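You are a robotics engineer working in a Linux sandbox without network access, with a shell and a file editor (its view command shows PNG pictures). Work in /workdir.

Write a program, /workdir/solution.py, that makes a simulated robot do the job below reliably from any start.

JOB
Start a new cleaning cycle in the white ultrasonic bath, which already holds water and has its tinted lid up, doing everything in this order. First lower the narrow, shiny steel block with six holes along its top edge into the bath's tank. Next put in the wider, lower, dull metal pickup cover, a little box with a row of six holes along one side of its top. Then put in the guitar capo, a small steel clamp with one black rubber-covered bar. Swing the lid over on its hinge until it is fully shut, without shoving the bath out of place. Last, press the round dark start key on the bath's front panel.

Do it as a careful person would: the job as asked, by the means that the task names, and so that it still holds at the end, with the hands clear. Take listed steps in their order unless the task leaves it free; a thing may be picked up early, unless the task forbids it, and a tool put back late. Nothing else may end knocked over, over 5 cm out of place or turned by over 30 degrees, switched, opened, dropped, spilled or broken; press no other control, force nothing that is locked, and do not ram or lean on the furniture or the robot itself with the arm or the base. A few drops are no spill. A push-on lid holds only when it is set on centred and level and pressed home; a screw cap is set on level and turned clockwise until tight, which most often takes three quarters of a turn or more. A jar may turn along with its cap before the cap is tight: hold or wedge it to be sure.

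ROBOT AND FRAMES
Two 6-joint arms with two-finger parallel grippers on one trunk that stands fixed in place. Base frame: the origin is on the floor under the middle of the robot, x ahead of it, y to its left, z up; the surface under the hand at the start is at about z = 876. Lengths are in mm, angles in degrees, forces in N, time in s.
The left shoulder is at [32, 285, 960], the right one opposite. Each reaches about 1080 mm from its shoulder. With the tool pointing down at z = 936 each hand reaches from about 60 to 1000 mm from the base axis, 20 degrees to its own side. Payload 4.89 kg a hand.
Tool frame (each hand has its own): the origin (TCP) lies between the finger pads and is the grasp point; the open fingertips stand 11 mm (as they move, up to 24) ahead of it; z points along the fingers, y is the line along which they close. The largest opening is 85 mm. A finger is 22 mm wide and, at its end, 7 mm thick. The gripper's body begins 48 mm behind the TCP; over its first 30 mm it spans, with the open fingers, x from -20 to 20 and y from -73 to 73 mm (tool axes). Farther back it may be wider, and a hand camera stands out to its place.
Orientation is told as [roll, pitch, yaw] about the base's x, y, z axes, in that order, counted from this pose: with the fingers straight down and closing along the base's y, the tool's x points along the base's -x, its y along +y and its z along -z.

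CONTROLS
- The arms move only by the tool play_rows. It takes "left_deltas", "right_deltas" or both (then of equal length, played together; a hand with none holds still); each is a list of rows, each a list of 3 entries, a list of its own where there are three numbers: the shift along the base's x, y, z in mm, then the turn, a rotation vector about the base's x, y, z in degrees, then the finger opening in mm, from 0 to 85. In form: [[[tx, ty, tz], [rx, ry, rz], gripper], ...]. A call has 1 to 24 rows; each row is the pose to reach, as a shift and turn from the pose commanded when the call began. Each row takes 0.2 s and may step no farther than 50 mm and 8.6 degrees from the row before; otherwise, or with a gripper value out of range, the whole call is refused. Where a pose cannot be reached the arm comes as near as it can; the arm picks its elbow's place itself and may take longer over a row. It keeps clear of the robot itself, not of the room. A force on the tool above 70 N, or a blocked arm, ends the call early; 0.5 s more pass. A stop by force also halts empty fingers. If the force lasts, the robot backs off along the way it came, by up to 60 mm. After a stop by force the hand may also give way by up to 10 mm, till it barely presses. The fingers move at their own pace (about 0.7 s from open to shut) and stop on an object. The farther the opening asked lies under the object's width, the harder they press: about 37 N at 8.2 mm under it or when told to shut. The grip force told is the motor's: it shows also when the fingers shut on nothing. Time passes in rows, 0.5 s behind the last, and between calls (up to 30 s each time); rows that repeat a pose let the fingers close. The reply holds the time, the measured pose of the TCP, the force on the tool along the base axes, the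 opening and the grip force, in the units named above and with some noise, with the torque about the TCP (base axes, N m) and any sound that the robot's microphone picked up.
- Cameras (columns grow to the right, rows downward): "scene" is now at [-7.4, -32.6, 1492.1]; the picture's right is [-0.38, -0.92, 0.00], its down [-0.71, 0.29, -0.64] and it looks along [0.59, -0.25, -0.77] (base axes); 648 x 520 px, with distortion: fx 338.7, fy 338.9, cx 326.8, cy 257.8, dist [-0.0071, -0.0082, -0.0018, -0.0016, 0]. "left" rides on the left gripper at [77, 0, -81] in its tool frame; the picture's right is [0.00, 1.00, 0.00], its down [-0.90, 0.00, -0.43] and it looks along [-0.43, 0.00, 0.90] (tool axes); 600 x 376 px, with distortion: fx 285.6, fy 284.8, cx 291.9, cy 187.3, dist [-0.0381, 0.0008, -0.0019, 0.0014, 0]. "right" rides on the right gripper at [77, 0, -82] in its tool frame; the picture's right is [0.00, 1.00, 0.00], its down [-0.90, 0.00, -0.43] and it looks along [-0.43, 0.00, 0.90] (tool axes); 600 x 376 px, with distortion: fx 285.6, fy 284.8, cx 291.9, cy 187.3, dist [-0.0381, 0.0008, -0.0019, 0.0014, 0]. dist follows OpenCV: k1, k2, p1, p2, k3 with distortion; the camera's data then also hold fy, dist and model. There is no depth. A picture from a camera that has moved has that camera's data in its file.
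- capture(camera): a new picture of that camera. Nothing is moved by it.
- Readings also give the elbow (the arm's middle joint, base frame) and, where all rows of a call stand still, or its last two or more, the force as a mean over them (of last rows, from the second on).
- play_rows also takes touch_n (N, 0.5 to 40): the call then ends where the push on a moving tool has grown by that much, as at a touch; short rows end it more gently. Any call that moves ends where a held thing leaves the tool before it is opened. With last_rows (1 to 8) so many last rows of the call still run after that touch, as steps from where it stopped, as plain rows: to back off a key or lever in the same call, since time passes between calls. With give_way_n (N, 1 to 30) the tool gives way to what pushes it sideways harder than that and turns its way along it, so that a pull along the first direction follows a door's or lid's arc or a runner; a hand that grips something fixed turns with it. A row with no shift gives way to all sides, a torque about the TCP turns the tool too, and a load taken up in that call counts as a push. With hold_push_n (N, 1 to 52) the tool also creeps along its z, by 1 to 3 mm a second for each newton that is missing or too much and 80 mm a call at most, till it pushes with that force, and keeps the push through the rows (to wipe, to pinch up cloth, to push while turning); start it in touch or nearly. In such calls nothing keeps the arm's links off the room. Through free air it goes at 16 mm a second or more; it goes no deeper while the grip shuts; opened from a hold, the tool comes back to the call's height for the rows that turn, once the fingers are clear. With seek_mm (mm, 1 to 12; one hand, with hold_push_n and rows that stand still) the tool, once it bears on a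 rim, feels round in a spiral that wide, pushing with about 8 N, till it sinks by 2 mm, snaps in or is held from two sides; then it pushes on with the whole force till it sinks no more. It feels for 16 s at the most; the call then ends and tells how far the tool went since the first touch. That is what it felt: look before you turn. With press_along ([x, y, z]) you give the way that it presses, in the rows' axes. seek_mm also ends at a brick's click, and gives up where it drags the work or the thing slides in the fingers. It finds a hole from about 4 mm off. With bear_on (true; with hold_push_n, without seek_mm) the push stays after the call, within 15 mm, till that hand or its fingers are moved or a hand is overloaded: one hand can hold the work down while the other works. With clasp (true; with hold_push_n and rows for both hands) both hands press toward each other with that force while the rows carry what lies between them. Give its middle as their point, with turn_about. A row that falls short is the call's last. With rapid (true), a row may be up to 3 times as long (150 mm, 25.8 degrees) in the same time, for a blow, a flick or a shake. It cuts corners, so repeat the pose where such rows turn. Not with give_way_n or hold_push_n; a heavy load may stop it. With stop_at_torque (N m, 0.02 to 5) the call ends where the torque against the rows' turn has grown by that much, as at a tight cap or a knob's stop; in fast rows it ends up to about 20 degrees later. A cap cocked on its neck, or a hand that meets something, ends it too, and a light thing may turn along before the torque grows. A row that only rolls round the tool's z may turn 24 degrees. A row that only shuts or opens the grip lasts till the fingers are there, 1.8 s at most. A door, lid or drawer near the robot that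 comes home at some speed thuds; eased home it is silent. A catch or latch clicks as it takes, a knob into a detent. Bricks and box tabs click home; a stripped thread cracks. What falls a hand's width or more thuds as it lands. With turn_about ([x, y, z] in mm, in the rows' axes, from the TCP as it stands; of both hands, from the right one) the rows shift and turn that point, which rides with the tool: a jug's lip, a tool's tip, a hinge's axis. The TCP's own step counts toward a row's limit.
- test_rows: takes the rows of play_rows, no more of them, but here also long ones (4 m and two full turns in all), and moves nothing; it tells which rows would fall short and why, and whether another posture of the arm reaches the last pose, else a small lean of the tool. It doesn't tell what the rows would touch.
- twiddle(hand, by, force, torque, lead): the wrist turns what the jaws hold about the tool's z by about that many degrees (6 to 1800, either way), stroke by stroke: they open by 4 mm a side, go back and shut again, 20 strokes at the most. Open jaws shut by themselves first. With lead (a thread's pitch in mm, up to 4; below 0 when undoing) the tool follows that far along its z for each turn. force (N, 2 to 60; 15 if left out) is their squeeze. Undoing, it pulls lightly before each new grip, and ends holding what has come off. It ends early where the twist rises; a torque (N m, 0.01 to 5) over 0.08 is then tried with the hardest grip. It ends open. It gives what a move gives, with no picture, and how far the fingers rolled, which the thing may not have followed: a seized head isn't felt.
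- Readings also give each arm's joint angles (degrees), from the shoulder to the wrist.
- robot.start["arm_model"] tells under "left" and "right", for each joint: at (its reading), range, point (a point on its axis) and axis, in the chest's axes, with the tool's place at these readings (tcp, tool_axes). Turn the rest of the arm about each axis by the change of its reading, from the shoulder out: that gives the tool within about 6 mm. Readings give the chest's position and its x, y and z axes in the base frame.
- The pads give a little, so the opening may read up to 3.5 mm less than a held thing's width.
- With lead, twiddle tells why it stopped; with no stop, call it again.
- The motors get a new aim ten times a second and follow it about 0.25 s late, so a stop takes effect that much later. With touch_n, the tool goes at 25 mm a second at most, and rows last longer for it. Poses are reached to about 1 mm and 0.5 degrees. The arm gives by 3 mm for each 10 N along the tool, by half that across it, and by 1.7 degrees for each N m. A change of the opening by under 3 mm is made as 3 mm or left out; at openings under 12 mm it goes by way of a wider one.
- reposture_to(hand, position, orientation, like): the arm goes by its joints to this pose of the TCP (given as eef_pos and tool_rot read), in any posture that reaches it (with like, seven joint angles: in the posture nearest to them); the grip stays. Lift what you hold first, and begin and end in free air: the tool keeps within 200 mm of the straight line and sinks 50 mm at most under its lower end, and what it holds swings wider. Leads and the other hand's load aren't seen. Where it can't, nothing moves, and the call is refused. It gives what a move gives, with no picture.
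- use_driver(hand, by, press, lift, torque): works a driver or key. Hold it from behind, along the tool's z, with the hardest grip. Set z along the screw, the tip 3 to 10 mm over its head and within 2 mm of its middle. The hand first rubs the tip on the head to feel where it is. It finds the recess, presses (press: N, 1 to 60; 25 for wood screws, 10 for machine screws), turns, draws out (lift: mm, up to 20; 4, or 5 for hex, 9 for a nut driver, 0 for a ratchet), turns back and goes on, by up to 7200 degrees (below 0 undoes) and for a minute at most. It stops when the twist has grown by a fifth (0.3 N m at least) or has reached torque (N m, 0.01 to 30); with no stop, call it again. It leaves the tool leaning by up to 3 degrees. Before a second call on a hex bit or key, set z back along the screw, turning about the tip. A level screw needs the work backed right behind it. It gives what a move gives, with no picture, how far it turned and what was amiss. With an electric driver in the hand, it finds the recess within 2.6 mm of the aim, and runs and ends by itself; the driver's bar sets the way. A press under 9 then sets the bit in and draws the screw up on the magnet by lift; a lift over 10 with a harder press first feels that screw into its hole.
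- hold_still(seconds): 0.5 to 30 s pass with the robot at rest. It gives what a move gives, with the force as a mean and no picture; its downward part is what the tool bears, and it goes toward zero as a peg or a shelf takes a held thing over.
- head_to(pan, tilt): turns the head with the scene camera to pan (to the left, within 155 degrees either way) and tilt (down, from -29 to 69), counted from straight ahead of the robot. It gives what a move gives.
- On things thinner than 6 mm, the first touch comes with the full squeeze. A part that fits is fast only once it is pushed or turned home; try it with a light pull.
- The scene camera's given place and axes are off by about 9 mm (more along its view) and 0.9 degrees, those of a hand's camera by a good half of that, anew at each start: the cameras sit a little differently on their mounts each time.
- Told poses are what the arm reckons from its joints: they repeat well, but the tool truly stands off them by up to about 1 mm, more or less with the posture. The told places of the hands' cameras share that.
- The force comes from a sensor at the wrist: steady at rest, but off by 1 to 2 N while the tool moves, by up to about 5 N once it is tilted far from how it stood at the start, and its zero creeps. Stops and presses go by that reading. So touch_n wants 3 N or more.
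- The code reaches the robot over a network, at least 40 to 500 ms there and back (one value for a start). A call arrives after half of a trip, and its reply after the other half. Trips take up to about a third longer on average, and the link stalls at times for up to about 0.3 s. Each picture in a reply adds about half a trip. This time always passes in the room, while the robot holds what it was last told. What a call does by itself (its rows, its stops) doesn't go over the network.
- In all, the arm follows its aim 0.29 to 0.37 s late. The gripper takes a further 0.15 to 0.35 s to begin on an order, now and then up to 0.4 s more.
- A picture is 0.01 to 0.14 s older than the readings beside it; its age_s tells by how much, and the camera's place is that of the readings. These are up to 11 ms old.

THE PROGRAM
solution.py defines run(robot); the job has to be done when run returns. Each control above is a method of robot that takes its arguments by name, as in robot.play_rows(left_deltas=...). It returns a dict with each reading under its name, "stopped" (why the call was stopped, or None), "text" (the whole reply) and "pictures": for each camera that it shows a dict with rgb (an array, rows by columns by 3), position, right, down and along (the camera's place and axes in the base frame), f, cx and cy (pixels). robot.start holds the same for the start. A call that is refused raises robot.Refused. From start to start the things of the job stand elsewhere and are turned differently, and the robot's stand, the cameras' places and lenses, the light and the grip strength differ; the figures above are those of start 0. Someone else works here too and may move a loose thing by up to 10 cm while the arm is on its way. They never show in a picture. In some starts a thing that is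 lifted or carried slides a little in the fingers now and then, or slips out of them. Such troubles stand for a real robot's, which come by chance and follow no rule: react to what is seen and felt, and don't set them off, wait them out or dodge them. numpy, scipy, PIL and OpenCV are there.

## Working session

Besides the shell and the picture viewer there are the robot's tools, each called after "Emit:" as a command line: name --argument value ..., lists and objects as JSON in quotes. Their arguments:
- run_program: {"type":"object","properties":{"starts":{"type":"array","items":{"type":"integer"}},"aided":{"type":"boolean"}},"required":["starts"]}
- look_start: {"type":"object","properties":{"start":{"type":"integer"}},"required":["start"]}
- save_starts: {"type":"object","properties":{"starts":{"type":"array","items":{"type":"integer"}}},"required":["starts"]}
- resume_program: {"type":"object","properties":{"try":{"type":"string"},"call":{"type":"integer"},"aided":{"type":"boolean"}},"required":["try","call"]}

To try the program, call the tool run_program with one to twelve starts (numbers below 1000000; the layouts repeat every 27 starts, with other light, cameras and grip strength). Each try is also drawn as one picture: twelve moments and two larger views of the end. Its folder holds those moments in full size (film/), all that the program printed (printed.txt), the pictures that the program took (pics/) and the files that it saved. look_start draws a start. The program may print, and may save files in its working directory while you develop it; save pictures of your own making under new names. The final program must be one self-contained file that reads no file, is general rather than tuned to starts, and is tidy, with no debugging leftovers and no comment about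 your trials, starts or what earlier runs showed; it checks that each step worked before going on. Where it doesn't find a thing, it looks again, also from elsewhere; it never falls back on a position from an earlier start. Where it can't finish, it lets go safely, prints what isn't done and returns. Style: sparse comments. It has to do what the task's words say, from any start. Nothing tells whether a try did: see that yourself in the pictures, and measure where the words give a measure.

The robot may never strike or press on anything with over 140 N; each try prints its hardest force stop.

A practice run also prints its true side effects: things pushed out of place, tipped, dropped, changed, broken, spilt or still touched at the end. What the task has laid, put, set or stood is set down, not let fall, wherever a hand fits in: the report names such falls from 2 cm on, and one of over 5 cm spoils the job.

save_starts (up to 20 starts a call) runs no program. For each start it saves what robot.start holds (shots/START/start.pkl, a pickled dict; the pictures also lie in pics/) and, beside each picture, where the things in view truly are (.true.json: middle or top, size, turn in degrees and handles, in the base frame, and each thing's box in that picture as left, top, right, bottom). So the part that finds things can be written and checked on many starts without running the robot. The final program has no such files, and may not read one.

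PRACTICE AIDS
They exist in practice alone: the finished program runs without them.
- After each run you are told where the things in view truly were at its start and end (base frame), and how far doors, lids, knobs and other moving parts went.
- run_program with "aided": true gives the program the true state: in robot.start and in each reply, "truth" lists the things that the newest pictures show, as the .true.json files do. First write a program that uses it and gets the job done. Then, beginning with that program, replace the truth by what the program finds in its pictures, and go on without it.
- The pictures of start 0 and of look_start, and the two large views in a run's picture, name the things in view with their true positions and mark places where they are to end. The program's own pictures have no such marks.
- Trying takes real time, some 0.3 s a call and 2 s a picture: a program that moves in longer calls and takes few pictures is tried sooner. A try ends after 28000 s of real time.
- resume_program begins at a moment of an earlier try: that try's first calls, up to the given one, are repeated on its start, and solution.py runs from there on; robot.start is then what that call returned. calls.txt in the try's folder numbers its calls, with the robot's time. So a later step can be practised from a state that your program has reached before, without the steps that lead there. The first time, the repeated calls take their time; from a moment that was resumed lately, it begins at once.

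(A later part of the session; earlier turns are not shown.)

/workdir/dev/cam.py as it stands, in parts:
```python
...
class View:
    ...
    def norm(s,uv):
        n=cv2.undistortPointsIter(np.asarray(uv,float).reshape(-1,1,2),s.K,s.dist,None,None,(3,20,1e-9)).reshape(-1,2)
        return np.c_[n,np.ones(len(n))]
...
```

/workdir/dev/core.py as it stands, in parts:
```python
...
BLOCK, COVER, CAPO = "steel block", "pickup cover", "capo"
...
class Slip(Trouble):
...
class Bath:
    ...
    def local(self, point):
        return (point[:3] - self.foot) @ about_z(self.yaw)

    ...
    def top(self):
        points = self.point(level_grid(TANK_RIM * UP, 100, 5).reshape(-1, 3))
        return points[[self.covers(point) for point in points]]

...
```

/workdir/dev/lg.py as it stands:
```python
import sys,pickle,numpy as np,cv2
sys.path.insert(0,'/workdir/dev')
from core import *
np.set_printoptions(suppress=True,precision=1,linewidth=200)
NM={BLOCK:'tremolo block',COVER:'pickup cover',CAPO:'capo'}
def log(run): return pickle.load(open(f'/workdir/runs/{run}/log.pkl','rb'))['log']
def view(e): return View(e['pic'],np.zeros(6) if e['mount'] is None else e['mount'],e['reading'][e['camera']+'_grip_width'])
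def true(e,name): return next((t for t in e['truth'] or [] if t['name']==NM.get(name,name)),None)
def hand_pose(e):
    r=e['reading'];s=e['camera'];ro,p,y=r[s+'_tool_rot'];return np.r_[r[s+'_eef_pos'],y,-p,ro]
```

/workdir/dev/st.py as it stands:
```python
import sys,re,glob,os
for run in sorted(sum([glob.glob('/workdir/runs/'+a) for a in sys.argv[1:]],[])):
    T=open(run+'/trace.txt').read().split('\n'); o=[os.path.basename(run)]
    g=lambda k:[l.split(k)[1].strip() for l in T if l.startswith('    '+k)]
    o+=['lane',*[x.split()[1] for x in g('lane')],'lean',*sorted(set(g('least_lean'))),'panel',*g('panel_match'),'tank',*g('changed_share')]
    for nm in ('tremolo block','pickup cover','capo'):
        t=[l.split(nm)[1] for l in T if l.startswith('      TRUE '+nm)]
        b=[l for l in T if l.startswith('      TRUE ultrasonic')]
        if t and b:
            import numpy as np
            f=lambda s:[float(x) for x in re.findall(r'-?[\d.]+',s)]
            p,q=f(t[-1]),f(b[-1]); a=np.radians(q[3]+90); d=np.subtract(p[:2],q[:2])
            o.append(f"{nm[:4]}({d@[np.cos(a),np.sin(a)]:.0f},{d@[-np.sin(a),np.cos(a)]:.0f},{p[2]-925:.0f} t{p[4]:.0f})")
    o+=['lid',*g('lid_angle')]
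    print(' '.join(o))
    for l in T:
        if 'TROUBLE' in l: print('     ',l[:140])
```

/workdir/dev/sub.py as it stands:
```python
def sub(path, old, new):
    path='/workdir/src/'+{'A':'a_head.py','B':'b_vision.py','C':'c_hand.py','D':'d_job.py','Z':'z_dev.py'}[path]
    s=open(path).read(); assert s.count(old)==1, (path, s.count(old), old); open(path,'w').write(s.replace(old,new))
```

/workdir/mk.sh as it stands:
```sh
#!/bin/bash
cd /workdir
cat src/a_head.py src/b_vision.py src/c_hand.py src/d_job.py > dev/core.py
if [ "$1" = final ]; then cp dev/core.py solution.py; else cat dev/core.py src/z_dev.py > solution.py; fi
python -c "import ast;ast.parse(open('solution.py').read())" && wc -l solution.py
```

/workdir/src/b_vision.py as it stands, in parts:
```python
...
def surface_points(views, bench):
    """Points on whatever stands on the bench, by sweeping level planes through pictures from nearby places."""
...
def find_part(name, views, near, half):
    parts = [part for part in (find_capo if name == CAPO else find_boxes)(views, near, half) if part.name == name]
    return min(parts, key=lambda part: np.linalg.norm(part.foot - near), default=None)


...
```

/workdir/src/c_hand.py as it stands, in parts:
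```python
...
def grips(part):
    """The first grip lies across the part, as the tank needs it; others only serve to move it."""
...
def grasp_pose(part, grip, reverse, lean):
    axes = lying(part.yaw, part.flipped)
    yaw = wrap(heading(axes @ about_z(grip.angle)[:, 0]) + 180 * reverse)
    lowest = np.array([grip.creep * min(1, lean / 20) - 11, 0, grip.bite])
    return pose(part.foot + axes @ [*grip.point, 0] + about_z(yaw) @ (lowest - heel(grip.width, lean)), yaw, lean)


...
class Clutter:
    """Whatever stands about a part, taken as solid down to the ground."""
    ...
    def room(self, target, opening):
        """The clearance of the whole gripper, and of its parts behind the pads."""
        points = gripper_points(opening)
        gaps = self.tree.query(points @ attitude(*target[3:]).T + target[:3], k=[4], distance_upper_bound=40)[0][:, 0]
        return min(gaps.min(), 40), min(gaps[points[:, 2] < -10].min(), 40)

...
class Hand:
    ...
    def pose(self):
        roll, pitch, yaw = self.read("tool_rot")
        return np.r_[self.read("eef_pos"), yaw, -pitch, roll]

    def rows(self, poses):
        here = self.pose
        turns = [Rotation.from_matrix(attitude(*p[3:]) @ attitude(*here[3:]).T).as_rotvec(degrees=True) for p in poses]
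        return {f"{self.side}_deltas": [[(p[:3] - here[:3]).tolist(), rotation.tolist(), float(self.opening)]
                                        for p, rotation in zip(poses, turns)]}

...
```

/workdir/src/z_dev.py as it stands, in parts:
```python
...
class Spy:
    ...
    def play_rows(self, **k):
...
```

```bash
cd /workdir/dev; cat > ed.py <<'E'
from sub import sub
sub('C','''        self.reading = self.robot.play_rows(**self.rows(poses), **options)
        stopped''','''        start = self.pose[:3]
        self.reading = self.robot.play_rows(**self.rows(poses), **options)
        stopped''')
sub('C','''            name, self.held = self.held.part.name, None
            raise Slip(name, self.pose[:3])''','''            name, self.held, back = self.held.part.name, None, start - self.pose[:3]
            raise Slip(name, self.pose[:3] + back * 60 / max(60, np.linalg.norm(back)))''')
sub('D','''trouble.place - [60, 0, 0]''','''trouble.place''')
E
python ed.py; cd ..; ./mk.sh; grep -A60 "overview<shut" runs/016_start116/trace.txt | cut -c1-230 | head -50
```

```text
1224 solution.py
#188 299.2 overview<shut_lid l [850.6, 363.7, 1154.4] [-0.3, -44.8, 4.8] F [-1.9, -0.3, -0.2] w 85.1 0.1 
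#189 pic 49 overview<shut_lid
    find_bath (0.92 ([970.47 373.06 875.13] 4.55))
    lid_angle (0.66 74.0)
    least_lean 45
#191 301.8 shut_lid l [850.5, 363.6, 1154.5] [-0.3, -44.8, 4.8] F [-1.7, -0.4, -0.3] w 0.0 34.5 
#192 305.1 shut_lid l [1025.2, 435.5, 1127.3] [0.2, -45.1, 4.4] F [-1.5, -0.2, 0.4] w 0.0 34.4 
#193 310.3 shut_lid l [918.4, 427.3, 1057.3] [0.2, -45.2, 4.4] F [-1.7, -0.4, 0.3] w 0.0 34.3  heard: thud
      TRUE bath lid [967.0, 373.0, 986.0] -0.0
#194 312.1 shut_lid l [908.7, 426.8, 1027.5] [-0.5, -45.1, 4.9] F [-1.5, -0.5, 0.3] w 0.0 34.6 
#195 315.9 shut_lid l [908.1, 426.7, 1012.9] [-0.3, -44.6, 4.8] F [-1.1, 0.0, 1.2] w 0.0 32.7 stopped in row 16 (left hand): the force on the tool changed by as much as was asked; the commanded pose now lies on the row's line, as 
#196 317.2 shut_lid l [907.9, 426.6, 1042.4] [-0.3, -44.6, 4.8] F [-1.7, 0.0, -0.4] w 0.0 34.5 
#197 318.8 shut_lid l [860.1, 364.2, 1076.0] [0.3, -30.1, 4.5] F [-1.0, -0.1, -0.8] w 85.1 0.0 
#198 pic 50 shut_lid
    find_bath (0.69 ([970.33 373.21 875.13] 4.43))
    lid_angle (0.74 0.0)
#199 321.1 recover l [751.4, 355.5, 1075.7] [0.4, -30.3, 4.5] F [-0.9, 0.0, -0.5] w 85.1 0.2 
#200 322.7 press_key l [812.2, 340.4, 1024.9] [-0.1, -34.8, 4.7] F [-1.2, 0.1, 0.2] w 85.1 0.0 
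#201 pic 51 press_key
    find_bath (0.75 ([970.76 373.44 875.13] 4.47))
#202 325.3 press_key l [812.3, 340.6, 1024.9] [-0.2, -34.8, 4.4] F [-0.8, -0.1, -0.1] w 0.0 26.1 
#203 328.0 press_key l [857.1, 314.6, 913.6] [0.1, -35.0, -7.4] F [-1.3, 0.0, 0.3] w 0.0 26.0 
#204 329.4 press_key l [857.0, 314.4, 913.4] [0.1, -35.1, -7.4] F [-0.9, 0.1, 0.1] w 0.0 26.2 
#205 332.0 press_key l [877.8, 315.4, 913.9] [0.1, -35.0, -7.9] F [-1.6, -0.1, -0.3] w 0.0 26.1 
#206 333.3 press_key l [878.3, 315.1, 913.7] [-0.2, -35.0, -7.4] F [-1.4, -0.1, -0.6] w 0.0 25.7 
#207 334.7 press_key l [878.4, 316.4, 913.7] [-0.2, -35.0, -7.4] F [-1.4, -0.4, -0.3] w 0.0 26.2 
#208 336.0 press_key l [879.3, 316.2, 913.7] [0.4, -35.0, -7.8] F [-1.0, -0.1, -0.4] w 0.0 25.8 
#209 337.4 press_key l [879.3, 316.3, 913.7] [-0.3, -35.0, -7.4] F [-1.5, 0.1, -0.4] w 0.0 25.8 
#210 338.8 press_key l [880.0, 315.6, 913.8] [-0.2, -35.0, -7.4] F [-1.3, 0.1, -0.6] w 0.0 25.8 
#211 340.1 press_key l [880.8, 315.4, 914.2] [0.4, -35.0, -7.7] F [-1.7, 0.5, -0.1] w 0.0 25.6 
#212 341.5 press_key l [881.4, 316.2, 913.6] [-0.3, -35.0, -7.4] F [-2.5, 0.1, -0.2] w 0.0 26.0  heard: click
      TRUE start key [906.0, 318.0, 902.0] 0.5
#213 342.8 press_key l [882.6, 316.1, 913.4] [0.4, -34.9, -7.7] F [-2.9, 0.3, -0.6] w 0.0 25.9 
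      TRUE start key [907.0, 318.0, 902.0] 1.5
#214 346.6 press_key l [771.7, 358.3, 1075.5] [-0.2, -30.2, 4.7] F [-0.3, -0.3, -0.8] w 0.0 25.6 
      TRUE start key [905.0, 318.0, 902.0] -0.0
#215 347.5 recover l [751.2, 356.6, 1075.3] [-0.2, -30.2, 4.6] F [-1.1, -0.2, -0.3] w 0.0 25.6 
#216 352.3 park<leave l [360.3, 559.2, 1245.1] [0.1, -0.1, -0.2] F [0.2, -0.5, -0.9] w 84.7 0.0 
```

```bash
cd /workdir; sed -i '/^if DROPS: Job.shut_lid/d' src/z_dev.py; ./mk.sh
```

```text
1223 solution.py
```

Emit:
run_program --starts '[134,110,138,139,140,141,142,143]' --aided true

```text
start 134: the program ran to its end; ended at 417 s after 250 calls; force stops 0; side effects: none; picture: runs/019_start134/film.png
truly, at the start (base frame, mm): tremolo block middle [314.0, -103.0, 894.0], turned 103.0 degrees; ultrasonic bath middle [910.0, 140.0, 929.0], turned -90.0 degrees; pickup cover middle [446.0, 243.0, 885.0], turned 135.0 degrees; capo middle [517.0, -684.0, 885.0], turned 4.0 degrees; bath lid middle [962.0, 140.0, 1052.0], turned to 75.0 degrees (shut 0.0, open 100.0); start key middle [842.0, 90.0, 902.0], slid to -0.0 (shut 0.0, open 2.0); fourth tuning key middle [527.0, 120.0, 886.0], turned to -0.0 degrees (shut 0.0, open 360.0); fifth tuning key middle [527.0, 84.0, 886.0], turned to -0.0 degrees (shut 0.0, open 360.0); guitar neck middle [580.0, -157.0, 891.0], turned 90.0 degrees; sixth tuning key middle [527.0, 48.0, 886.0], turned to -0.0 degrees (shut 0.0, open 360.0); oiling tin middle [540.0, 250.0, 882.0], turned -90.0 degrees
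truly, at the end (base frame, mm): tremolo block middle [916.0, 190.0, 943.0], turned 179.0 degrees; ultrasonic bath middle [911.0, 140.0, 929.0], turned -90.0 degrees; bath lid middle [909.0, 140.0, 986.0], turned to -0.0 degrees (shut 0.0, open 100.0); start key middle [843.0, 90.0, 902.0], slid to -0.0 (shut 0.0, open 2.0); felt rubbing block middle [520.0, -560.0, 891.0], turned -10.0 degrees; press ram middle [670.0, 450.0, 1012.0], slid to 0.0 (shut 0.0, open 24.0); press lever middle [734.0, 418.0, 1142.0], turned to -0.0 degrees (shut 0.0, open 110.0)
truly, parts that move: bath lid turns from 0 (shut) to 100 (open) degrees: 75 at the start, -0 to 75 on the way, -0 at the end; start key slides from 0 (shut) to 2 (open) mm: -0 at the start, -0 to 1.5 on the way, -0 at the end; fourth tuning key turns from 0 (shut) to 360 (open) degrees: -0 at the start, -0 to -0 on the way, -0 at the end; fifth tuning key turns from 0 (shut) to 360 (open) degrees: -0 at the start, -0 to -0 on the way, -0 at the end; sixth tuning key turns from 0 (shut) to 360 (open) degrees: -0 at the start, -0 to -0 on the way, -0 at the end; capo jaw turns from 10 (shut) to -8 (open) degrees: -0 at the start, -0 to 0.8 on the way, 0.8 at the end; second tuning key turns from 0 (shut) to 360 (open) degrees: 0 at the start, 0 to 0 on the way, 0 at the end; third tuning key turns from 0 (shut) to 360 (open) degrees: 0 at the start, 0 to 0 on the way, 0 at the end
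Trouble: the pickup cover slipped out of the fingers.
Trouble: the capo slipped out of the fingers.
Trouble: the capo slipped out of the fingers.
Done.

start 110: the program ran to its end; ended at 1383 s after 983 calls; force stops 0; side effects: trem block was dropped, not set down; tremolo block was let fall 12 cm into its place; picture: runs/019_start110/film.png
truly, at the start (base frame, mm): tremolo block middle [361.0, -90.0, 894.0], turned -90.0 degrees; ultrasonic bath middle [966.0, 65.0, 929.0], turned -102.0 degrees; pickup cover middle [373.0, 253.0, 885.0], turned 94.0 degrees; capo middle [567.0, -721.0, 885.0], turned 173.0 degrees; bath lid middle [1016.0, 54.0, 1052.0], turned to 74.0 degrees (shut 0.0, open 100.0); start key middle [889.0, 31.0, 902.0], slid to -0.0 (shut 0.0, open 2.0); press lever middle [734.0, 368.0, 1142.0], turned to -0.0 degrees (shut 0.0, open 110.0); fourth tuning key middle [527.0, 70.0, 886.0], turned to -0.0 degrees (shut 0.0, open 360.0); oiling tin middle [540.0, 200.0, 882.0], turned -90.0 degrees; fifth tuning key middle [527.0, 34.0, 886.0], turned to -0.0 degrees (shut 0.0, open 360.0); sixth tuning key middle [527.0, -2.0, 886.0], turned to -0.0 degrees (shut 0.0, open 360.0); press ram middle [670.0, 400.0, 1012.0], slid to 0.0 (shut 0.0, open 24.0); third tuning key middle [633.0, 70.0, 886.0], turned to 0.0 degrees (shut 0.0, open 360.0); second tuning key middle [633.0, 34.0, 886.0], turned to 0.0 degrees (shut 0.0, open 360.0); fret middle [680.0, 250.0, 900.0], slid to 0.0 (shut 0.0, open 2.0); first tuning key middle [633.0, -2.0, 886.0], turned to 0.0 degrees (shut 0.0, open 360.0)
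truly, at the end (base frame, mm): tremolo block middle [867.0, 140.0, 894.0], turned -18.0 degrees; ultrasonic bath middle [966.0, 65.0, 929.0], turned -102.0 degrees; pickup cover middle [373.0, 253.0, 885.0], turned 94.0 degrees; capo middle [567.0, -721.0, 885.0], turned 173.0 degrees; bath lid middle [1016.0, 54.0, 1052.0], turned to 74.0 degrees (shut 0.0, open 100.0); start key middle [889.0, 31.0, 902.0], slid to -0.0 (shut 0.0, open 2.0); felt rubbing block middle [520.0, -610.0, 891.0], turned -10.0 degrees; press ram middle [670.0, 400.0, 1012.0], slid to 0.0 (shut 0.0, open 24.0); press lever middle [734.0, 368.0, 1142.0], turned to -0.0 degrees (shut 0.0, open 110.0); capo jaw middle [573.0, -723.0, 885.0], turned to -0.0 degrees (shut 10.0, open -8.0)
truly, parts that move: bath lid turns from 0 (shut) to 100 (open) degrees: 74 at the start, 74 to 74 on the way, 74 at the end; start key slides from 0 (shut) to 2 (open) mm: -0 at the start, -0 to -0 on the way, -0 at the end; press lever turns from 0 (shut) to 110 (open) degrees: -0 at the start, -0 to -0 on the way, -0 at the end; fourth tuning key turns from 0 (shut) to 360 (open) degrees: -0 at the start, -0 to -0 on the way, -0 at the end; fifth tuning key turns from 0 (shut) to 360 (open) degrees: -0 at the start, -0 to -0 on the way, -0 at the end; sixth tuning key turns from 0 (shut) to 360 (open) degrees: -0 at the start, -0 to -0 on the way, -0 at the end; press ram slides from 0 (shut) to 24 (open) mm: 0 at the start, 0 to 0 on the way, 0 at the end; third tuning key turns from 0 (shut) to 360 (open) degrees: 0 at the start, 0 to 0 on the way, 0 at the end
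Trouble: the steel block slipped out of the fingers.
Trouble: the steel block slipped out of the fingers.
Trouble: no way to take the steel block.
Trouble: no way to take the steel block.
Trouble: no way to take the steel block.
Trouble: no way to take the steel block.
Trouble: no way to take the steel block.
Trouble: no way to take the steel block.
Trouble: no way to take the steel block.
Trouble: no way to take the steel block.
Not done: putting in the steel block, putting in the pickup cover, putting in the capo, shutting the lid, pressing the start key.

start 138: the program ran to its end; ended at 498 s after 316 calls; force stops 0; side effects: none; picture: runs/019_start138/film.png
truly, at the start (base frame, mm): tremolo block middle [331.0, -140.0, 894.0], turned 40.0 degrees; ultrasonic bath middle [910.0, 90.0, 929.0], turned -90.0 degrees; pickup cover middle [308.0, -28.0, 885.0], turned 48.0 degrees; capo middle [624.0, -843.0, 885.0], turned -90.0 degrees; bath lid middle [962.0, 90.0, 1052.0], turned to 75.0 degrees (shut 0.0, open 100.0); start key middle [842.0, 40.0, 902.0], slid to -0.0 (shut 0.0, open 2.0); guitar neck middle [580.0, -207.0, 891.0], turned 90.0 degrees; fourth tuning key middle [527.0, 70.0, 886.0], turned to -0.0 degrees (shut 0.0, open 360.0); fifth tuning key middle [527.0, 34.0, 886.0], turned to -0.0 degrees (shut 0.0, open 360.0); sixth tuning key middle [527.0, -2.0, 886.0], turned to -0.0 degrees (shut 0.0, open 360.0); oiling tin middle [540.0, 200.0, 882.0], turned -90.0 degrees; solder spool middle [704.0, -278.0, 890.0], turned -130.0 degrees; third tuning key middle [633.0, 70.0, 886.0], turned to 0.0 degrees (shut 0.0, open 360.0); jack soldering jig middle [700.0, -170.0, 891.0], turned -80.0 degrees; second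 tuning key middle [633.0, 34.0, 886.0], turned to 0.0 degrees (shut 0.0, open 360.0); first tuning key middle [633.0, -2.0, 886.0], turned to 0.0 degrees (shut 0.0, open 360.0)
truly, at the end (base frame, mm): ultrasonic bath middle [910.0, 90.0, 929.0], turned -90.0 degrees; capo middle [915.0, 91.0, 959.0], turned -180.0 degrees; bath lid middle [911.0, 90.0, 1003.0], turned to 13.8 degrees (shut 0.0, open 100.0); start key middle [842.0, 40.0, 902.0], slid to -0.0 (shut 0.0, open 2.0); felt rubbing block middle [520.0, -610.0, 891.0], turned -10.0 degrees; press ram middle [670.0, 400.0, 1012.0], slid to 0.0 (shut 0.0, open 24.0); press lever middle [734.0, 368.0, 1142.0], turned to -0.0 degrees (shut 0.0, open 110.0)
truly, parts that move: bath lid turns from 0 (shut) to 100 (open) degrees: 75 at the start, 13.1 to 75 on the way, 13.8 at the end; start key slides from 0 (shut) to 2 (open) mm: -0 at the start, -0 to -0 on the way, -0 at the end; fourth tuning key turns from 0 (shut) to 360 (open) degrees: -0 at the start, -0 to -0 on the way, -0 at the end; fifth tuning key turns from 0 (shut) to 360 (open) degrees: -0 at the start, -0 to -0 on the way, -0 at the end; sixth tuning key turns from 0 (shut) to 360 (open) degrees: -0 at the start, -0 to -0 on the way, -0 at the end; third tuning key turns from 0 (shut) to 360 (open) degrees: 0 at the start, 0 to 0 on the way, 0 at the end; second tuning key turns from 0 (shut) to 360 (open) degrees: 0 at the start, 0 to 0 on the way, 0 at the end; first tuning key turns from 0 (shut) to 360 (open) degrees: 0 at the start, 0 to 0 on the way, 0 at the end
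Trouble: the steel block slipped out of the fingers.
Trouble: the fingers met something beside the steel block.
Trouble: the steel block slipped out of the fingers.
Trouble: the capo slipped out of the fingers.
Trouble: the capo slipped out of the fingers.
Trouble: the left hand was held up: it fell short.
Trouble: the left hand was held up: it fell short.
Trouble: the left hand was held up: it fell short.
Trouble: the left hand was held up: it fell short.
Not done: shutting the lid, pressing the start key.

start 139: the program ran to its end; ended at 464 s after 282 calls; force stops 0; side effects: none; picture: runs/019_start139/film.png
truly, at the start (base frame, mm): tremolo block middle [361.0, -147.0, 894.0], turned 11.0 degrees; ultrasonic bath middle [910.0, 140.0, 929.0], turned -90.0 degrees; pickup cover middle [449.0, 237.0, 885.0], turned 58.0 degrees; capo middle [617.0, -660.0, 885.0], turned 91.0 degrees; bath lid middle [962.0, 140.0, 1052.0], turned to 75.0 degrees (shut 0.0, open 100.0); start key middle [842.0, 90.0, 902.0], slid to -0.0 (shut 0.0, open 2.0); press lever middle [734.0, 418.0, 1142.0], turned to -0.0 degrees (shut 0.0, open 110.0); oiling tin middle [540.0, 250.0, 882.0], turned -90.0 degrees; fourth tuning key middle [527.0, 120.0, 886.0], turned to -0.0 degrees (shut 0.0, open 360.0); fifth tuning key middle [527.0, 84.0, 886.0], turned to -0.0 degrees (shut 0.0, open 360.0); press ram middle [670.0, 450.0, 1012.0], slid to 0.0 (shut 0.0, open 24.0); sixth tuning key middle [527.0, 48.0, 886.0], turned to -0.0 degrees (shut 0.0, open 360.0); guitar neck middle [580.0, -157.0, 891.0], turned 90.0 degrees; third tuning key middle [633.0, 120.0, 886.0], turned to 0.0 degrees (shut 0.0, open 360.0)
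truly, at the end (base frame, mm): tremolo block middle [914.0, 190.0, 943.0], turned 0.0 degrees; ultrasonic bath middle [910.0, 140.0, 929.0], turned -90.0 degrees; bath lid middle [908.0, 140.0, 986.0], turned to -0.0 degrees (shut 0.0, open 100.0); start key middle [842.0, 90.0, 902.0], slid to -0.0 (shut 0.0, open 2.0); felt rubbing block middle [515.0, -550.0, 891.0], turned -7.0 degrees; press ram middle [670.0, 450.0, 1012.0], slid to 0.0 (shut 0.0, open 24.0); press lever middle [734.0, 418.0, 1142.0], turned to -0.0 degrees (shut 0.0, open 110.0)
truly, parts that move: bath lid turns from 0 (shut) to 100 (open) degrees: 75 at the start, -0 to 75 on the way, -0 at the end; start key slides from 0 (shut) to 2 (open) mm: -0 at the start, -0 to 1.5 on the way, -0 at the end; press lever turns from 0 (shut) to 110 (open) degrees: -0 at the start, -0 to -0 on the way, -0 at the end; fourth tuning key turns from 0 (shut) to 360 (open) degrees: -0 at the start, -0 to -0 on the way, -0 at the end; fifth tuning key turns from 0 (shut) to 360 (open) degrees: -0 at the start, -0 to -0 on the way, -0 at the end; press ram slides from 0 (shut) to 24 (open) mm: 0 at the start, 0 to 0 on the way, 0 at the end; sixth tuning key turns from 0 (shut) to 360 (open) degrees: -0 at the start, -0 to -0 on the way, -0 at the end; third tuning key turns from 0 (shut) to 360 (open) degrees: 0 at the start, 0 to 0 on the way, 0 at the end
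Trouble: the capo slipped out of the fingers.
Trouble: the capo slipped out of the fingers.
Done.

start 140: the program ran to its end; ended at 582 s after 310 calls; force stops 0; side effects: none; picture: runs/019_start140/film.png
truly, at the start (base frame, mm): tremolo block middle [359.0, 9.0, 894.0], turned -122.0 degrees; ultrasonic bath middle [910.0, 90.0, 929.0], turned -90.0 degrees; pickup cover middle [263.0, -49.0, 885.0], turned -108.0 degrees; capo middle [480.0, -726.0, 885.0], turned -120.0 degrees; bath lid middle [962.0, 90.0, 1052.0], turned to 75.0 degrees (shut 0.0, open 100.0); start key middle [842.0, 40.0, 902.0], slid to -0.0 (shut 0.0, open 2.0); guitar neck middle [580.0, -207.0, 891.0], turned 90.0 degrees; solder spool middle [703.0, -278.0, 890.0], turned -130.0 degrees; jack soldering jig middle [700.0, -170.0, 891.0], turned -80.0 degrees; sixth tuning key middle [527.0, -2.0, 886.0], turned to -0.0 degrees (shut 0.0, open 360.0); control plate middle [660.0, -50.0, 877.0], turned -86.0 degrees; first tuning key middle [633.0, -2.0, 886.0], turned to 0.0 degrees (shut 0.0, open 360.0); soldering iron middle [805.0, -370.0, 918.0], turned 0.0 degrees; fifth tuning key middle [527.0, 34.0, 886.0], turned to -0.0 degrees (shut 0.0, open 360.0); second tuning key middle [633.0, 34.0, 886.0], turned to 0.0 degrees (shut 0.0, open 360.0); stirring stick middle [795.0, -181.0, 880.0], turned -98.0 degrees
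truly, at the end (base frame, mm): ultrasonic bath middle [910.0, 90.0, 929.0], turned -90.0 degrees; capo middle [915.0, 96.0, 948.0], turned -173.0 degrees; bath lid middle [908.0, 90.0, 986.0], turned to -0.0 degrees (shut 0.0, open 100.0); start key middle [842.0, 40.0, 902.0], slid to -0.0 (shut 0.0, open 2.0); felt rubbing block middle [520.0, -610.0, 891.0], turned -10.0 degrees; press ram middle [670.0, 400.0, 1012.0], slid to 0.0 (shut 0.0, open 24.0); press lever middle [734.0, 368.0, 1142.0], turned to -0.0 degrees (shut 0.0, open 110.0)
truly, parts that move: bath lid turns from 0 (shut) to 100 (open) degrees: 75 at the start, -0 to 75 on the way, -0 at the end; start key slides from 0 (shut) to 2 (open) mm: -0 at the start, -0 to 1.5 on the way, -0 at the end; sixth tuning key turns from 0 (shut) to 360 (open) degrees: -0 at the start, -0 to -0 on the way, -0 at the end; first tuning key turns from 0 (shut) to 360 (open) degrees: 0 at the start, 0 to 0 on the way, 0 at the end; fifth tuning key turns from 0 (shut) to 360 (open) degrees: -0 at the start, -0 to -0 on the way, -0 at the end; second tuning key turns from 0 (shut) to 360 (open) degrees: 0 at the start, 0 to 0 on the way, 0 at the end; capo jaw turns from 10 (shut) to -8 (open) degrees: -0 at the start, -0.1 to -0 on the way, -0.1 at the end; fourth tuning key turns from 0 (shut) to 360 (open) degrees: -0 at the start, -0 to -0 on the way, -0 at the end
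Trouble: the steel block slipped out of the fingers.
Trouble: the steel block slipped out of the fingers.
Trouble: the steel block slipped out of the fingers.
Trouble: the pickup cover slipped out of the fingers.
Trouble: the pickup cover slipped out of the fingers.
Trouble: the capo slipped out of the fingers.
Done.

start 141: the program ran to its end; ended at 543 s after 363 calls; force stops 0; side effects: capo was let fall 5 cm into its place; picture: runs/019_start141/film.png
truly, at the start (base frame, mm): tremolo block middle [439.0, -76.0, 894.0], turned -125.0 degrees; ultrasonic bath middle [960.0, 90.0, 929.0], turned -90.0 degrees; pickup cover middle [428.0, 289.0, 885.0], turned 21.0 degrees; capo middle [674.0, -843.0, 885.0], turned -90.0 degrees; bath lid middle [1012.0, 90.0, 1052.0], turned to 75.0 degrees (shut 0.0, open 100.0); start key middle [892.0, 40.0, 902.0], slid to -0.0 (shut 0.0, open 2.0)
truly, at the end (base frame, mm): ultrasonic bath middle [960.0, 90.0, 929.0], turned -90.0 degrees; capo middle [975.0, 80.0, 948.0], turned 106.0 degrees; bath lid middle [958.0, 90.0, 986.0], turned to -0.0 degrees (shut 0.0, open 100.0); start key middle [892.0, 40.0, 902.0], slid to -0.0 (shut 0.0, open 2.0); felt rubbing block middle [570.0, -610.0, 891.0], turned -10.0 degrees
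truly, parts that move: bath lid turns from 0 (shut) to 100 (open) degrees: 75 at the start, -0 to 75 on the way, -0 at the end; start key slides from 0 (shut) to 2 (open) mm: -0 at the start, -0 to 1.5 on the way, -0 at the end; fourth tuning key turns from 0 (shut) to 360 (open) degrees: -0 at the start, -0 to -0 on the way, -0 at the end; fifth tuning key turns from 0 (shut) to 360 (open) degrees: -0 at the start, -0 to -0 on the way, -0 at the end; sixth tuning key turns from 0 (shut) to 360 (open) degrees: -0 at the start, -0 to -0 on the way, -0 at the end; third tuning key turns from 0 (shut) to 360 (open) degrees: 0 at the start, 0 to 0 on the way, 0 at the end; second tuning key turns from 0 (shut) to 360 (open) degrees: 0 at the start, 0 to 0 on the way, 0 at the end; first tuning key turns from 0 (shut) to 360 (open) degrees: 0 at the start, 0 to 0 on the way, 0 at the end
Trouble: the steel block slipped out of the fingers.
Trouble: the steel block slipped out of the fingers.
Trouble: the pickup cover slipped out of the fingers.
Trouble: the capo slipped out of the fingers.
Trouble: the capo slipped out of the fingers.
Trouble: the capo slipped out of the fingers.
The capo lies in the tank.
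Done.

start 142: the program ran to its end; ended at 781 s after 467 calls; force stops 0; side effects: none; picture: runs/019_start142/film.png
truly, at the start (base frame, mm): tremolo block middle [361.0, 82.0, 894.0], turned 86.0 degrees; ultrasonic bath middle [954.0, 353.0, 929.0], turned -84.0 degrees; pickup cover middle [278.0, 336.0, 885.0], turned -125.0 degrees; capo middle [419.0, -472.0, 885.0], turned -172.0 degrees; bath lid middle [1006.0, 358.0, 1052.0], turned to 74.8 degrees (shut 0.0, open 100.0); start key middle [892.0, 296.0, 902.0], slid to -0.0 (shut 0.0, open 2.0); fourth tuning key middle [527.0, 370.0, 886.0], turned to -0.0 degrees (shut 0.0, open 360.0); fifth tuning key middle [527.0, 334.0, 886.0], turned to -0.0 degrees (shut 0.0, open 360.0); sixth tuning key middle [527.0, 298.0, 886.0], turned to -0.0 degrees (shut 0.0, open 360.0); oiling tin middle [540.0, 500.0, 882.0], turned -90.0 degrees; third tuning key middle [633.0, 370.0, 886.0], turned to 0.0 degrees (shut 0.0, open 360.0); second tuning key middle [633.0, 334.0, 886.0], turned to 0.0 degrees (shut 0.0, open 360.0); first tuning key middle [633.0, 298.0, 886.0], turned to 0.0 degrees (shut 0.0, open 360.0); press lever middle [734.0, 668.0, 1142.0], turned to -0.0 degrees (shut 0.0, open 110.0)
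truly, at the end (base frame, mm): tremolo block middle [955.0, 405.0, 943.0], turned 7.0 degrees; ultrasonic bath middle [955.0, 353.0, 929.0], turned -84.0 degrees; bath lid middle [953.0, 353.0, 986.0], turned to -0.0 degrees (shut 0.0, open 100.0); start key middle [893.0, 296.0, 902.0], slid to -0.0 (shut 0.0, open 2.0); press lever middle [734.0, 668.0, 1142.0], turned to -0.0 degrees (shut 0.0, open 110.0); oiling tin middle [540.0, 500.0, 882.0], turned -90.0 degrees; guitar body middle [373.0, -764.0, 907.0], turned -90.0 degrees; press ram middle [670.0, 700.0, 1012.0], slid to 0.0 (shut 0.0, open 24.0); black wire middle [457.0, -817.0, 929.0]; brown wire middle [452.0, -835.0, 933.0]; earbud middle [600.0, -605.0, 886.0], turned -90.0 degrees; truss rod wrench middle [613.0, -496.0, 885.0], turned 177.0 degrees; fourth tuning key middle [527.0, 370.0, 886.0], turned to -0.0 degrees (shut 0.0, open 360.0); vape pen middle [661.0, -520.0, 931.0], turned -85.0 degrees; guitar pick middle [604.0, -627.0, 880.0], turned -90.0 degrees
truly, parts that move: bath lid turns from 0 (shut) to 100 (open) degrees: 74.8 at the start, -0 to 74.8 on the way, -0 at the end; start key slides from 0 (shut) to 2 (open) mm: -0 at the start, -0 to 1.5 on the way, -0 at the end; fourth tuning key turns from 0 (shut) to 360 (open) degrees: -0 at the start, -0 to -0 on the way, -0 at the end; fifth tuning key turns from 0 (shut) to 360 (open) degrees: -0 at the start, -0 to -0 on the way, 0 at the end; sixth tuning key turns from 0 (shut) to 360 (open) degrees: -0 at the start, -0 to -0 on the way, 0 at the end; third tuning key turns from 0 (shut) to 360 (open) degrees: 0 at the start, 0 to 0 on the way, -0 at the end; second tuning key turns from 0 (shut) to 360 (open) degrees: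 0 at the start, 0 to 0 on the way, 0 at the end; first tuning key turns from 0 (shut) to 360 (open) degrees: 0 at the start, 0 to 0 on the way, -0 at the end
Trouble: the steel block slipped out of the fingers.
Trouble: the steel block slipped out of the fingers.
Trouble: the pickup cover slipped out of the fingers.
Trouble: the pickup cover slipped out of the fingers.
Trouble: the fingers met something beside the pickup cover.
Trouble: the fingers met something beside the pickup cover.
Trouble: the fingers met something beside the pickup cover.
Trouble: the fingers met something beside the pickup cover.
Trouble: the capo slipped out of the fingers.
Trouble: the capo slipped out of the fingers.
Done.

start 143: the program ran to its end; ended at 375 s after 241 calls; force stops 0; side effects: none; picture: runs/019_start143/film.png
truly, at the start (base frame, mm): tremolo block middle [447.0, 230.0, 894.0], turned 5.0 degrees; ultrasonic bath middle [969.0, 373.0, 929.0], turned -85.0 degrees; pickup cover middle [451.0, 161.0, 885.0], turned 1.0 degrees; capo middle [453.0, -485.0, 885.0], turned 21.0 degrees; bath lid middle [1021.0, 377.0, 1052.0], turned to 74.8 degrees (shut 0.0, open 100.0); start key middle [905.0, 318.0, 902.0], slid to -0.0 (shut 0.0, open 2.0); guitar neck middle [580.0, 93.0, 891.0], turned 90.0 degrees; fourth tuning key middle [527.0, 370.0, 886.0], turned to -0.0 degrees (shut 0.0, open 360.0); fifth tuning key middle [527.0, 334.0, 886.0], turned to -0.0 degrees (shut 0.0, open 360.0); sixth tuning key middle [527.0, 298.0, 886.0], turned to -0.0 degrees (shut 0.0, open 360.0); oiling tin middle [540.0, 500.0, 882.0], turned -90.0 degrees; felt rubbing block middle [520.0, -310.0, 891.0], turned -10.0 degrees; third tuning key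 middle [633.0, 370.0, 886.0], turned to 0.0 degrees (shut 0.0, open 360.0); second tuning key middle [633.0, 334.0, 886.0], turned to 0.0 degrees (shut 0.0, open 360.0)
truly, at the end (base frame, mm): tremolo block middle [969.0, 423.0, 943.0], turned 5.0 degrees; ultrasonic bath middle [970.0, 373.0, 929.0], turned -85.0 degrees; bath lid middle [968.0, 373.0, 986.0], turned to -0.0 degrees (shut 0.0, open 100.0); start key middle [906.0, 317.0, 902.0], slid to -0.0 (shut 0.0, open 2.0); press lever middle [734.0, 668.0, 1142.0], turned to -0.0 degrees (shut 0.0, open 110.0); oiling tin middle [540.0, 500.0, 882.0], turned -90.0 degrees; guitar body middle [373.0, -764.0, 907.0], turned -90.0 degrees; press ram middle [670.0, 700.0, 1012.0], slid to 0.0 (shut 0.0, open 24.0); black wire middle [457.0, -817.0, 929.0]; brown wire middle [452.0, -835.0, 933.0]; earbud middle [600.0, -605.0, 886.0], turned -90.0 degrees; truss rod wrench middle [613.0, -496.0, 885.0], turned 177.0 degrees; vape pen middle [661.0, -520.0, 931.0], turned -85.0 degrees; fourth tuning key middle [527.0, 370.0, 886.0], turned to -0.0 degrees (shut 0.0, open 360.0); guitar pick middle [604.0, -627.0, 880.0], turned -90.0 degrees
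truly, parts that move: bath lid turns from 0 (shut) to 100 (open) degrees: 74.8 at the start, -0 to 74.8 on the way, -0 at the end; start key slides from 0 (shut) to 2 (open) mm: -0 at the start, -0 to 1.5 on the way, -0 at the end; fourth tuning key turns from 0 (shut) to 360 (open) degrees: -0 at the start, -0 to -0 on the way, -0 at the end; fifth tuning key turns from 0 (shut) to 360 (open) degrees: -0 at the start, -0 to -0 on the way, -0 at the end; sixth tuning key turns from 0 (shut) to 360 (open) degrees: -0 at the start, -0 to 21.8 on the way, 21.8 at the end; third tuning key turns from 0 (shut) to 360 (open) degrees: 0 at the start, 0 to 0 on the way, 0 at the end; second tuning key turns from 0 (shut) to 360 (open) degrees: 0 at the start, 0 to 0 on the way, 0 at the end; capo jaw turns from 10 (shut) to -8 (open) degrees: -0 at the start, -0 to 1.6 on the way, 1.6 at the end
Trouble: the pickup cover slipped out of the fingers.
Trouble: the pickup cover slipped out of the fingers.
Trouble: the capo slipped out of the fingers.
Done.
```

```bash
cd /workdir; python dev/st.py '019*' | grep -v TROUBLE | cut -c5-; echo; grep -E "FORCED|toppled \(|TRUE (trem|capo|pick)|lower<load|make_room" runs/019_start138/trace.txt | cut -c1-135 | tail -42; echo; grep -E "FORCED|TRUE trem" runs/019_start110/trace.txt; grep -E "FORCED DROP capo|TRUE capo" runs/019_start141/trace.txt | tail -8
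```

```text
start110 lane -18.65 lean 27 panel 0.77 tank trem(-112,53,-31 t0) pick(-619,61,-40 t0) capo(-227,-852,-40 t0) lid
start134 lane 48.56 lean 23 45 panel 0.93 0.83 0.93 tank 0.16 0.1 0.15 trem(5,50,18 t0) pick(0,-48,9 t0) capo(3,2,5 t0) lid (0.69 74.0) (0.77 0.0)
start138 lane 47.46 lean 23 45 panel 0.95 0.82 0.95 tank 0.19 0.16 0.14 trem(3,38,7 t90) pick(4,-15,9 t0) capo(5,1,34 t90) lid (0.69 74.0) (0.08 40.0)
start139 lane 52.16 lean 23 45 panel 0.94 0.86 0.91 tank 0.16 0.16 0.2 trem(4,50,18 t0) pick(1,-48,9 t0) capo(4,11,5 t0) lid (0.7 74.0) (0.81 0.0)
start140 lane 50.93 lean 23 45 panel 0.92 0.92 0.89 tank 0.12 0.15 0.27 trem(0,43,7 t90) pick(4,-14,9 t0) capo(5,6,23 t10) lid (0.66 74.0) (0.77 -0.5)
start141 lane 48.39 lean 25 45 panel 0.95 0.83 0.91 tank 0.15 0.15 0.35 trem(-2,42,7 t90) pick(1,-15,9 t180) capo(15,-10,23 t180) lid (0.7 74.5) (0.78 0.0)
start142 lane 136.19 lean 23 45 panel 0.91 0.96 0.93 tank 0.14 0.2 0.33 trem(5,52,18 t0) pick(3,-48,9 t0) capo(6,10,5 t0) lid (0.68 73.5) (0.76 0.0)
start143 lane 153.47 lean 23 45 panel 0.93 0.95 0.95 tank 0.14 0.17 0.16 trem(3,50,18 t0) pick(2,-47,9 t0) capo(4,10,5 t180) lid (0.71 74.0) (0.78 0.0)

#161 230.9 lower<load l [910.8, 75.2, 1001.9] [0.1, -23.3, -0.9] F [0.7, 0.8, 0.2] w 38.1 38.1 
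      TRUE pickup cover [916.0, 75.0, 980.0] -1.0 0
#162 233.4 lower<load l [910.0, 75.0, 965.4] [-0.2, -22.7, -0.2] F [0.8, 0.2, -0.5] w 38.1 38.6 
      TRUE pickup cover [915.0, 75.0, 944.0] 0.0 0
#163 236.0 lower<load l [909.7, 75.1, 955.8] [-0.1, -22.9, -0.3] F [1.4, 0.0, 0.6] w 38.1 38.7 stopped in row 10 (left hand): the force
      TRUE pickup cover [915.0, 75.0, 934.0] 0.0 0
#164 237.6 lower<load l [909.7, 75.1, 955.9] [-0.2, -22.9, -0.3] F [1.8, 0.1, 0.0] w 42.9 0.1 
      TRUE tremolo block [913.0, 128.0, 932.0] 2.0 90
#165 238.9 make_room<load l [909.9, 76.0, 977.8] [-0.2, -22.9, -0.3] F [0.4, 0.0, -0.9] w 42.9 0.2 
#166 240.9 make_room<load l [909.8, 75.8, 977.9] [-0.2, -22.9, -0.3] F [0.2, -0.1, -0.6] w 0.0 31.5 
#167 244.2 make_room<load l [917.8, 112.3, 965.1] [0.4, -23.0, -0.5] F [2.0, 0.3, 0.6] w 0.0 31.0 stopped in row 13 (left hand): the fo
      TRUE capo [623.0, -843.0, 1027.0] -90.0 0
      TRUE capo [400.0, -109.0, 1028.0] -123.0 0
FORCED DROP capo 0 [-560. -103.  174.]
      TRUE capo [304.0, -167.0, 892.0] -107.0 90
    find_toppled (capo [ 305.19 -171.39  875.41] 68.0 (72 10 24) False True)
    find_toppled (capo [ 305.19 -171.39  875.41] 68.0 (72 10 24) False True)
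      TRUE capo [307.0, -167.0, 892.0] -112.0 90
      TRUE capo [307.0, -168.0, 966.0] -112.0 90
FORCED DROP capo 5 [-480.   15.  113.]
#270 413.9 lower<load l [430.6, 104.0, 988.8] [0.1, -23.0, 7.7] F [0.6, -0.3, -0.7] w 0.0 28.7 
      TRUE capo [380.0, 21.0, 892.0] -149.0 90
    find_toppled (capo [379.75  17.39 875.41] 28.0 (72 10 24) False True)
      TRUE capo [381.0, 18.0, 892.0] -152.0 90
      TRUE capo [381.0, 19.0, 951.0] -152.0 90
#286 442.4 lower<load l [766.5, 94.5, 1034.5] [0.3, -23.3, -0.1] F [0.9, 0.1, -0.9] w 9.6 38.6 
      TRUE capo [772.0, 95.0, 1012.0] 180.0 91
#287 pic 75 lower<load
#288 445.2 lower<load l [910.4, 95.1, 1008.9] [0.0, -23.0, -0.4] F [1.4, 0.5, -0.6] w 9.6 39.0 
      TRUE capo [916.0, 95.0, 986.0] 180.0 90
#289 447.7 lower<load l [910.9, 95.2, 981.4] [-0.1, -23.0, 0.1] F [0.5, 0.1, 0.4] w 9.6 38.6 stopped in row 9 (left hand): the force on
      TRUE capo [917.0, 95.0, 959.0] -180.0 90
#290 448.7 lower<load l [910.6, 95.0, 988.1] [-0.1, -23.0, 0.1] F [1.3, 0.2, -1.4] w 9.6 39.0 
      TRUE capo [916.0, 95.0, 965.0] -180.0 90
#291 450.3 lower<load l [910.5, 90.6, 981.5] [-0.1, -23.0, 0.1] F [1.3, 0.1, 1.0] w 9.6 38.8 stopped in row 5 (left hand): the force on
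      TRUE capo [916.0, 91.0, 959.0] -180.0 90
#292 452.1 lower<load l [910.5, 90.6, 981.5] [-0.1, -23.0, -0.4] F [1.0, 0.2, -0.1] w 14.7 0.1 
      TRUE capo [916.0, 91.0, 958.0] -180.0 90
      TRUE capo [915.0, 91.0, 959.0] -180.0 90
      TRUE capo [915.0, 91.0, 958.0] -180.0 90
      TRUE pickup cover [914.0, 75.0, 934.0] 0.0 0
      TRUE capo [915.0, 91.0, 959.0] -180.0 90

      TRUE tremolo block [361.0, -90.0, 894.0] -90.0 0
      TRUE tremolo block [362.0, -90.0, 894.0] -90.0 0
      TRUE tremolo block [362.0, -90.0, 953.0] -90.0 0
FORCED DROP steel block 10 [-365.    5.  111.]
      TRUE tremolo block [563.0, 139.0, 894.0] 4.0 0
      TRUE tremolo block [563.0, 139.0, 894.0] 4.0 1
      TRUE tremolo block [564.0, 140.0, 954.0] 4.0 1
      TRUE tremolo block [841.0, 144.0, 1014.0] -13.0 1
FORCED DROP steel block 1 [-71.  50. 168.]
      TRUE tremolo block [867.0, 140.0, 894.0] -18.0 0
      TRUE capo [419.0, -500.0, 881.0] -132.0 0
      TRUE capo [419.0, -500.0, 942.0] -132.0 0
FORCED DROP capo 14 [-562.  -95.   48.]
      TRUE capo [394.0, -17.0, 881.0] 115.0 180
      TRUE capo [393.0, -17.0, 881.0] 114.0 180
      TRUE capo [393.0, -17.0, 941.0] 114.0 180
      TRUE capo [821.0, 94.0, 999.0] 171.0 178
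      TRUE capo [975.0, 80.0, 948.0] 106.0 180
```

```bash
cd /workdir; awk '/FORCED DROP steel block 1 /{f=1} f' runs/019_start110/trace.txt | grep -vE "^#.*(park|recover)" | cut -c1-140 | grep -vE " pic " | sed -n '1,12p'; awk '/FORCED DROP steel block 1 /{f=1} f' runs/019_start110/trace.txt | grep -E "^    (find|plan|changed)|TROUBLE|^   test" | head -30 | cut -c1-130;  awk '/FORCED DROP steel block 1 /{f=1} f' runs/019_start110/trace.txt | grep " pic " | head -8
```

```text
FORCED DROP steel block 1 [-71.  50. 168.]
#71 93.6 lower<load l [909.4, 129.8, 1043.7] [-0.3, -27.0, -12.0] F [-0.7, 0.1, 0.7] w 0.0 23.8 
      TRUE tremolo block [867.0, 140.0, 894.0] -18.0 0
!!! TROUBLE the steel block slipped out of the fingers
   test fell_in<load left hand would fall short: row 2, 3, 4, 5 (row 2: joint 3 at its end (1 is at the shoulder); short by 7.0 mm 
#75 97.8 fell_in<load l [752.6, 72.1, 1148.0] [0.2, -12.3, -0.2] F [0.0, 0.1, 0.1] w 85.1 0.0 
#77 99.2 fell_in<load l [798.3, 97.1, 1148.0] [-0.2, -11.7, -0.2] F [-0.4, -0.5, 0.2] w 85.1 0.1 
#79 100.6 fell_in<load l [753.5, 122.6, 1147.8] [0.2, -12.3, 0.3] F [0.3, -0.1, 0.3] w 85.1 0.1 
    find_part (steel block [867.51 141.25 876.88] 161.71 (70 14 36) False False)
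    least_lean 27
   test inspect<fetch left hand would fall short: row 2, 3, 4, 5 (row 2: joint 3 at its end (1 is at the shoulder); short by 26.0 mm
#86 102.8 inspect<fetch l [789.9, 115.8, 1147.9] [-0.1, -11.6, -0.1] F [-0.8, 0.2, 0.2] w 85.1 0.0 
!!! TROUBLE the steel block slipped out of the fingers
   test fell_in<load left hand would fall short: row 2, 3, 4, 5 (row 2: joint 3 at its end (1 is at the shoulder); short by 7.0 mm
    find_part (steel block [867.51 141.25 876.88] 161.71 (70 14 36) False False)
   test inspect<fetch left hand would fall short: row 2, 3, 4, 5 (row 2: joint 3 at its end (1 is at the shoulder); short by 26.0 
    find_part (steel block [868.2  141.38 875.82] 161.72 (70 14 36) False False)
    plan None
    plan None
   test inspect<fetch right hand would fall short: row 3, 4, 5, 6 (row 3: joint 3 at its end (1 is at the shoulder); short by 118.
   test inspect<fetch right hand would fall short: row 3, 4, 5, 6 (row 3: joint 3 at its end (1 is at the shoulder); short by 41.0
    find_part (steel block [865.46 140.07 878.11] 161.6 (70 14 36) False False)
   test plan<fetch right hand would fall short: row 3, 4, 5, 6 (row 3: joint 3 at its end (1 is at the shoulder); short by 38.0 m
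   test plan<fetch right hand would fall short: row 2, 3 (row 2: joint 3 at its end (1 is at the shoulder); short by 160.0 mm and
    plan None
   test inspect<fetch left hand would fall short: row 3, 4, 5, 6 (row 3: joint 3 at its end (1 is at the shoulder); short by 120.0
    find_part (steel block [868.22 141.54 875.74] 161.82 (70 14 36) False False)
    plan None
    plan None
   test inspect<fetch right hand would fall short: row 3, 4, 5, 6 (row 3: joint 3 at its end (1 is at the shoulder); short by 239.
   test inspect<fetch right hand would fall short: row 3, 4, 5, 6 (row 3: joint 3 at its end (1 is at the shoulder); short by 131.
    find_part (steel block [866.98 140.04 876.56] 161.59 (70 14 36) False False)
   test plan<fetch right hand would fall short: row 3, 4, 5, 6 (row 3: joint 3 at its end (1 is at the shoulder); short by 41.0 m
    plan None
   test inspect<fetch left hand would fall short: row 3, 4, 5, 6 (row 3: joint 3 at its end (1 is at the shoulder); short by 120.0
    find_part (steel block [868.16 141.34 876.04] 161.77 (70 14 36) False False)
    plan None
    plan None
   test inspect<fetch right hand would fall short: row 3, 4, 5, 6 (row 3: joint 3 at its end (1 is at the shoulder); short by 239.
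   test inspect<fetch right hand would fall short: row 3, 4, 5, 6 (row 3: joint 3 at its end (1 is at the shoulder); short by 130.
    find_part (steel block [866.77 140.09 876.6 ] 161.55 (70 14 36) False False)
   test plan<fetch right hand would fall short: row 2, 3 (row 2: joint 3 at its end (1 is at the shoulder); short by 147.0 mm and
#76 pic 20 fell_in<load
#78 pic 21 fell_in<load
#80 pic 22 fell_in<load
#87 pic 23 inspect<fetch
#89 pic 24 inspect<fetch
#91 pic 25 inspect<fetch
#95 pic 26 take<inspect
#98 pic 27 take<inspect
```

```bash
cd /workdir/dev; cat > t1.py <<'E'
from lg import *
L=log('019_start110')
V=[view(L[i]) for i in (23,24,25)]; e=L[25]; bath=Bath(**e['bath']); z=e['z']
part=find_part(BLOCK,V,np.array([856,140,z]),200); print(part,bath.local(part.foot))
P=surface_points(V,z)
for nm,pts in (('both',np.vstack([P,bath.top()])),('top',bath.top()),('stereo',P)):
  c=Clutter(pts,part.foot[2],part)
  for g in grips(part)[:3]:
    print(nm,g.point,[np.round(c.room(grasp_pose(part,g,True,l),g.width+g.play),1).tolist() for l in (0,8,16,24,27)])
q=np.array([bath.local(p) for p in P]); q=q[(q[:,2]>8)&(np.abs(q[:,1]-53)<70)&(q[:,0]<-72)&(q[:,0]>-220)]
import matplotlib; matplotlib.use('Agg'); import matplotlib.pyplot as pl
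f,a=pl.subplots(1,3,figsize=(15,4)); a[0].imshow(L[24]['pic']['rgb']); a[1].scatter(q[:,0],q[:,2],s=4,c=q[:,1]); a[2].scatter(q[:,0],q[:,1],s=4,c=q[:,2]); pl.tight_layout(); pl.savefig('/tmp/a.png',dpi=90)
E
python t1.py
```

```text
Part(name='steel block', foot=array([868.2, 141.4, 875.9]), yaw=np.float64(161.72195449616004), size=(70, 14, 36), flipped=False, toppled=False) [-113.6   53.1    0.1]
both (0, 0) [[2.5, 2.5], [2.3, 2.3], [1.9, 1.9], [2.2, 2.2], [1.8, 1.8]]
both (-20, 0) [[3.2, 3.2], [1.6, 1.6], [2.0, 2.0], [2.0, 2.0], [1.9, 1.9]]
both (20, 0) [[1.8, 1.8], [2.0, 2.0], [2.4, 2.4], [1.7, 1.7], [1.9, 1.9]]
top (0, 0) [[25.4, 25.4], [32.4, 32.4], [32.0, 36.7], [32.2, 40.0], [32.5, 40.0]]
top (-20, 0) [[6.8, 6.8], [13.1, 13.1], [12.5, 17.2], [13.6, 22.9], [13.8, 25.4]]
top (20, 0) [[29.7, 29.7], [40, 40], [40, 40], [40, 40], [40, 40]]
stereo (0, 0) [[2.5, 2.5], [2.3, 2.3], [1.9, 1.9], [2.2, 2.2], [1.8, 1.8]]
stereo (-20, 0) [[3.2, 3.2], [1.6, 1.6], [2.0, 2.0], [2.0, 2.0], [1.9, 1.9]]
stereo (20, 0) [[1.8, 1.8], [2.0, 2.0], [2.4, 2.4], [1.7, 1.7], [1.9, 1.9]]Traceback (most recent call last):
  File "/workdir/dev/t1.py", line 11, in <module>
    import matplotlib; matplotlib.use('Agg'); import matplotlib.pyplot as pl
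    ^^^^^^^^^^^^^^^^^
ModuleNotFoundError: No module named 'matplotlib'
```

View /tmp/a.png

```text
The path /tmp/a.png does not exist. Please provide a valid path.
```

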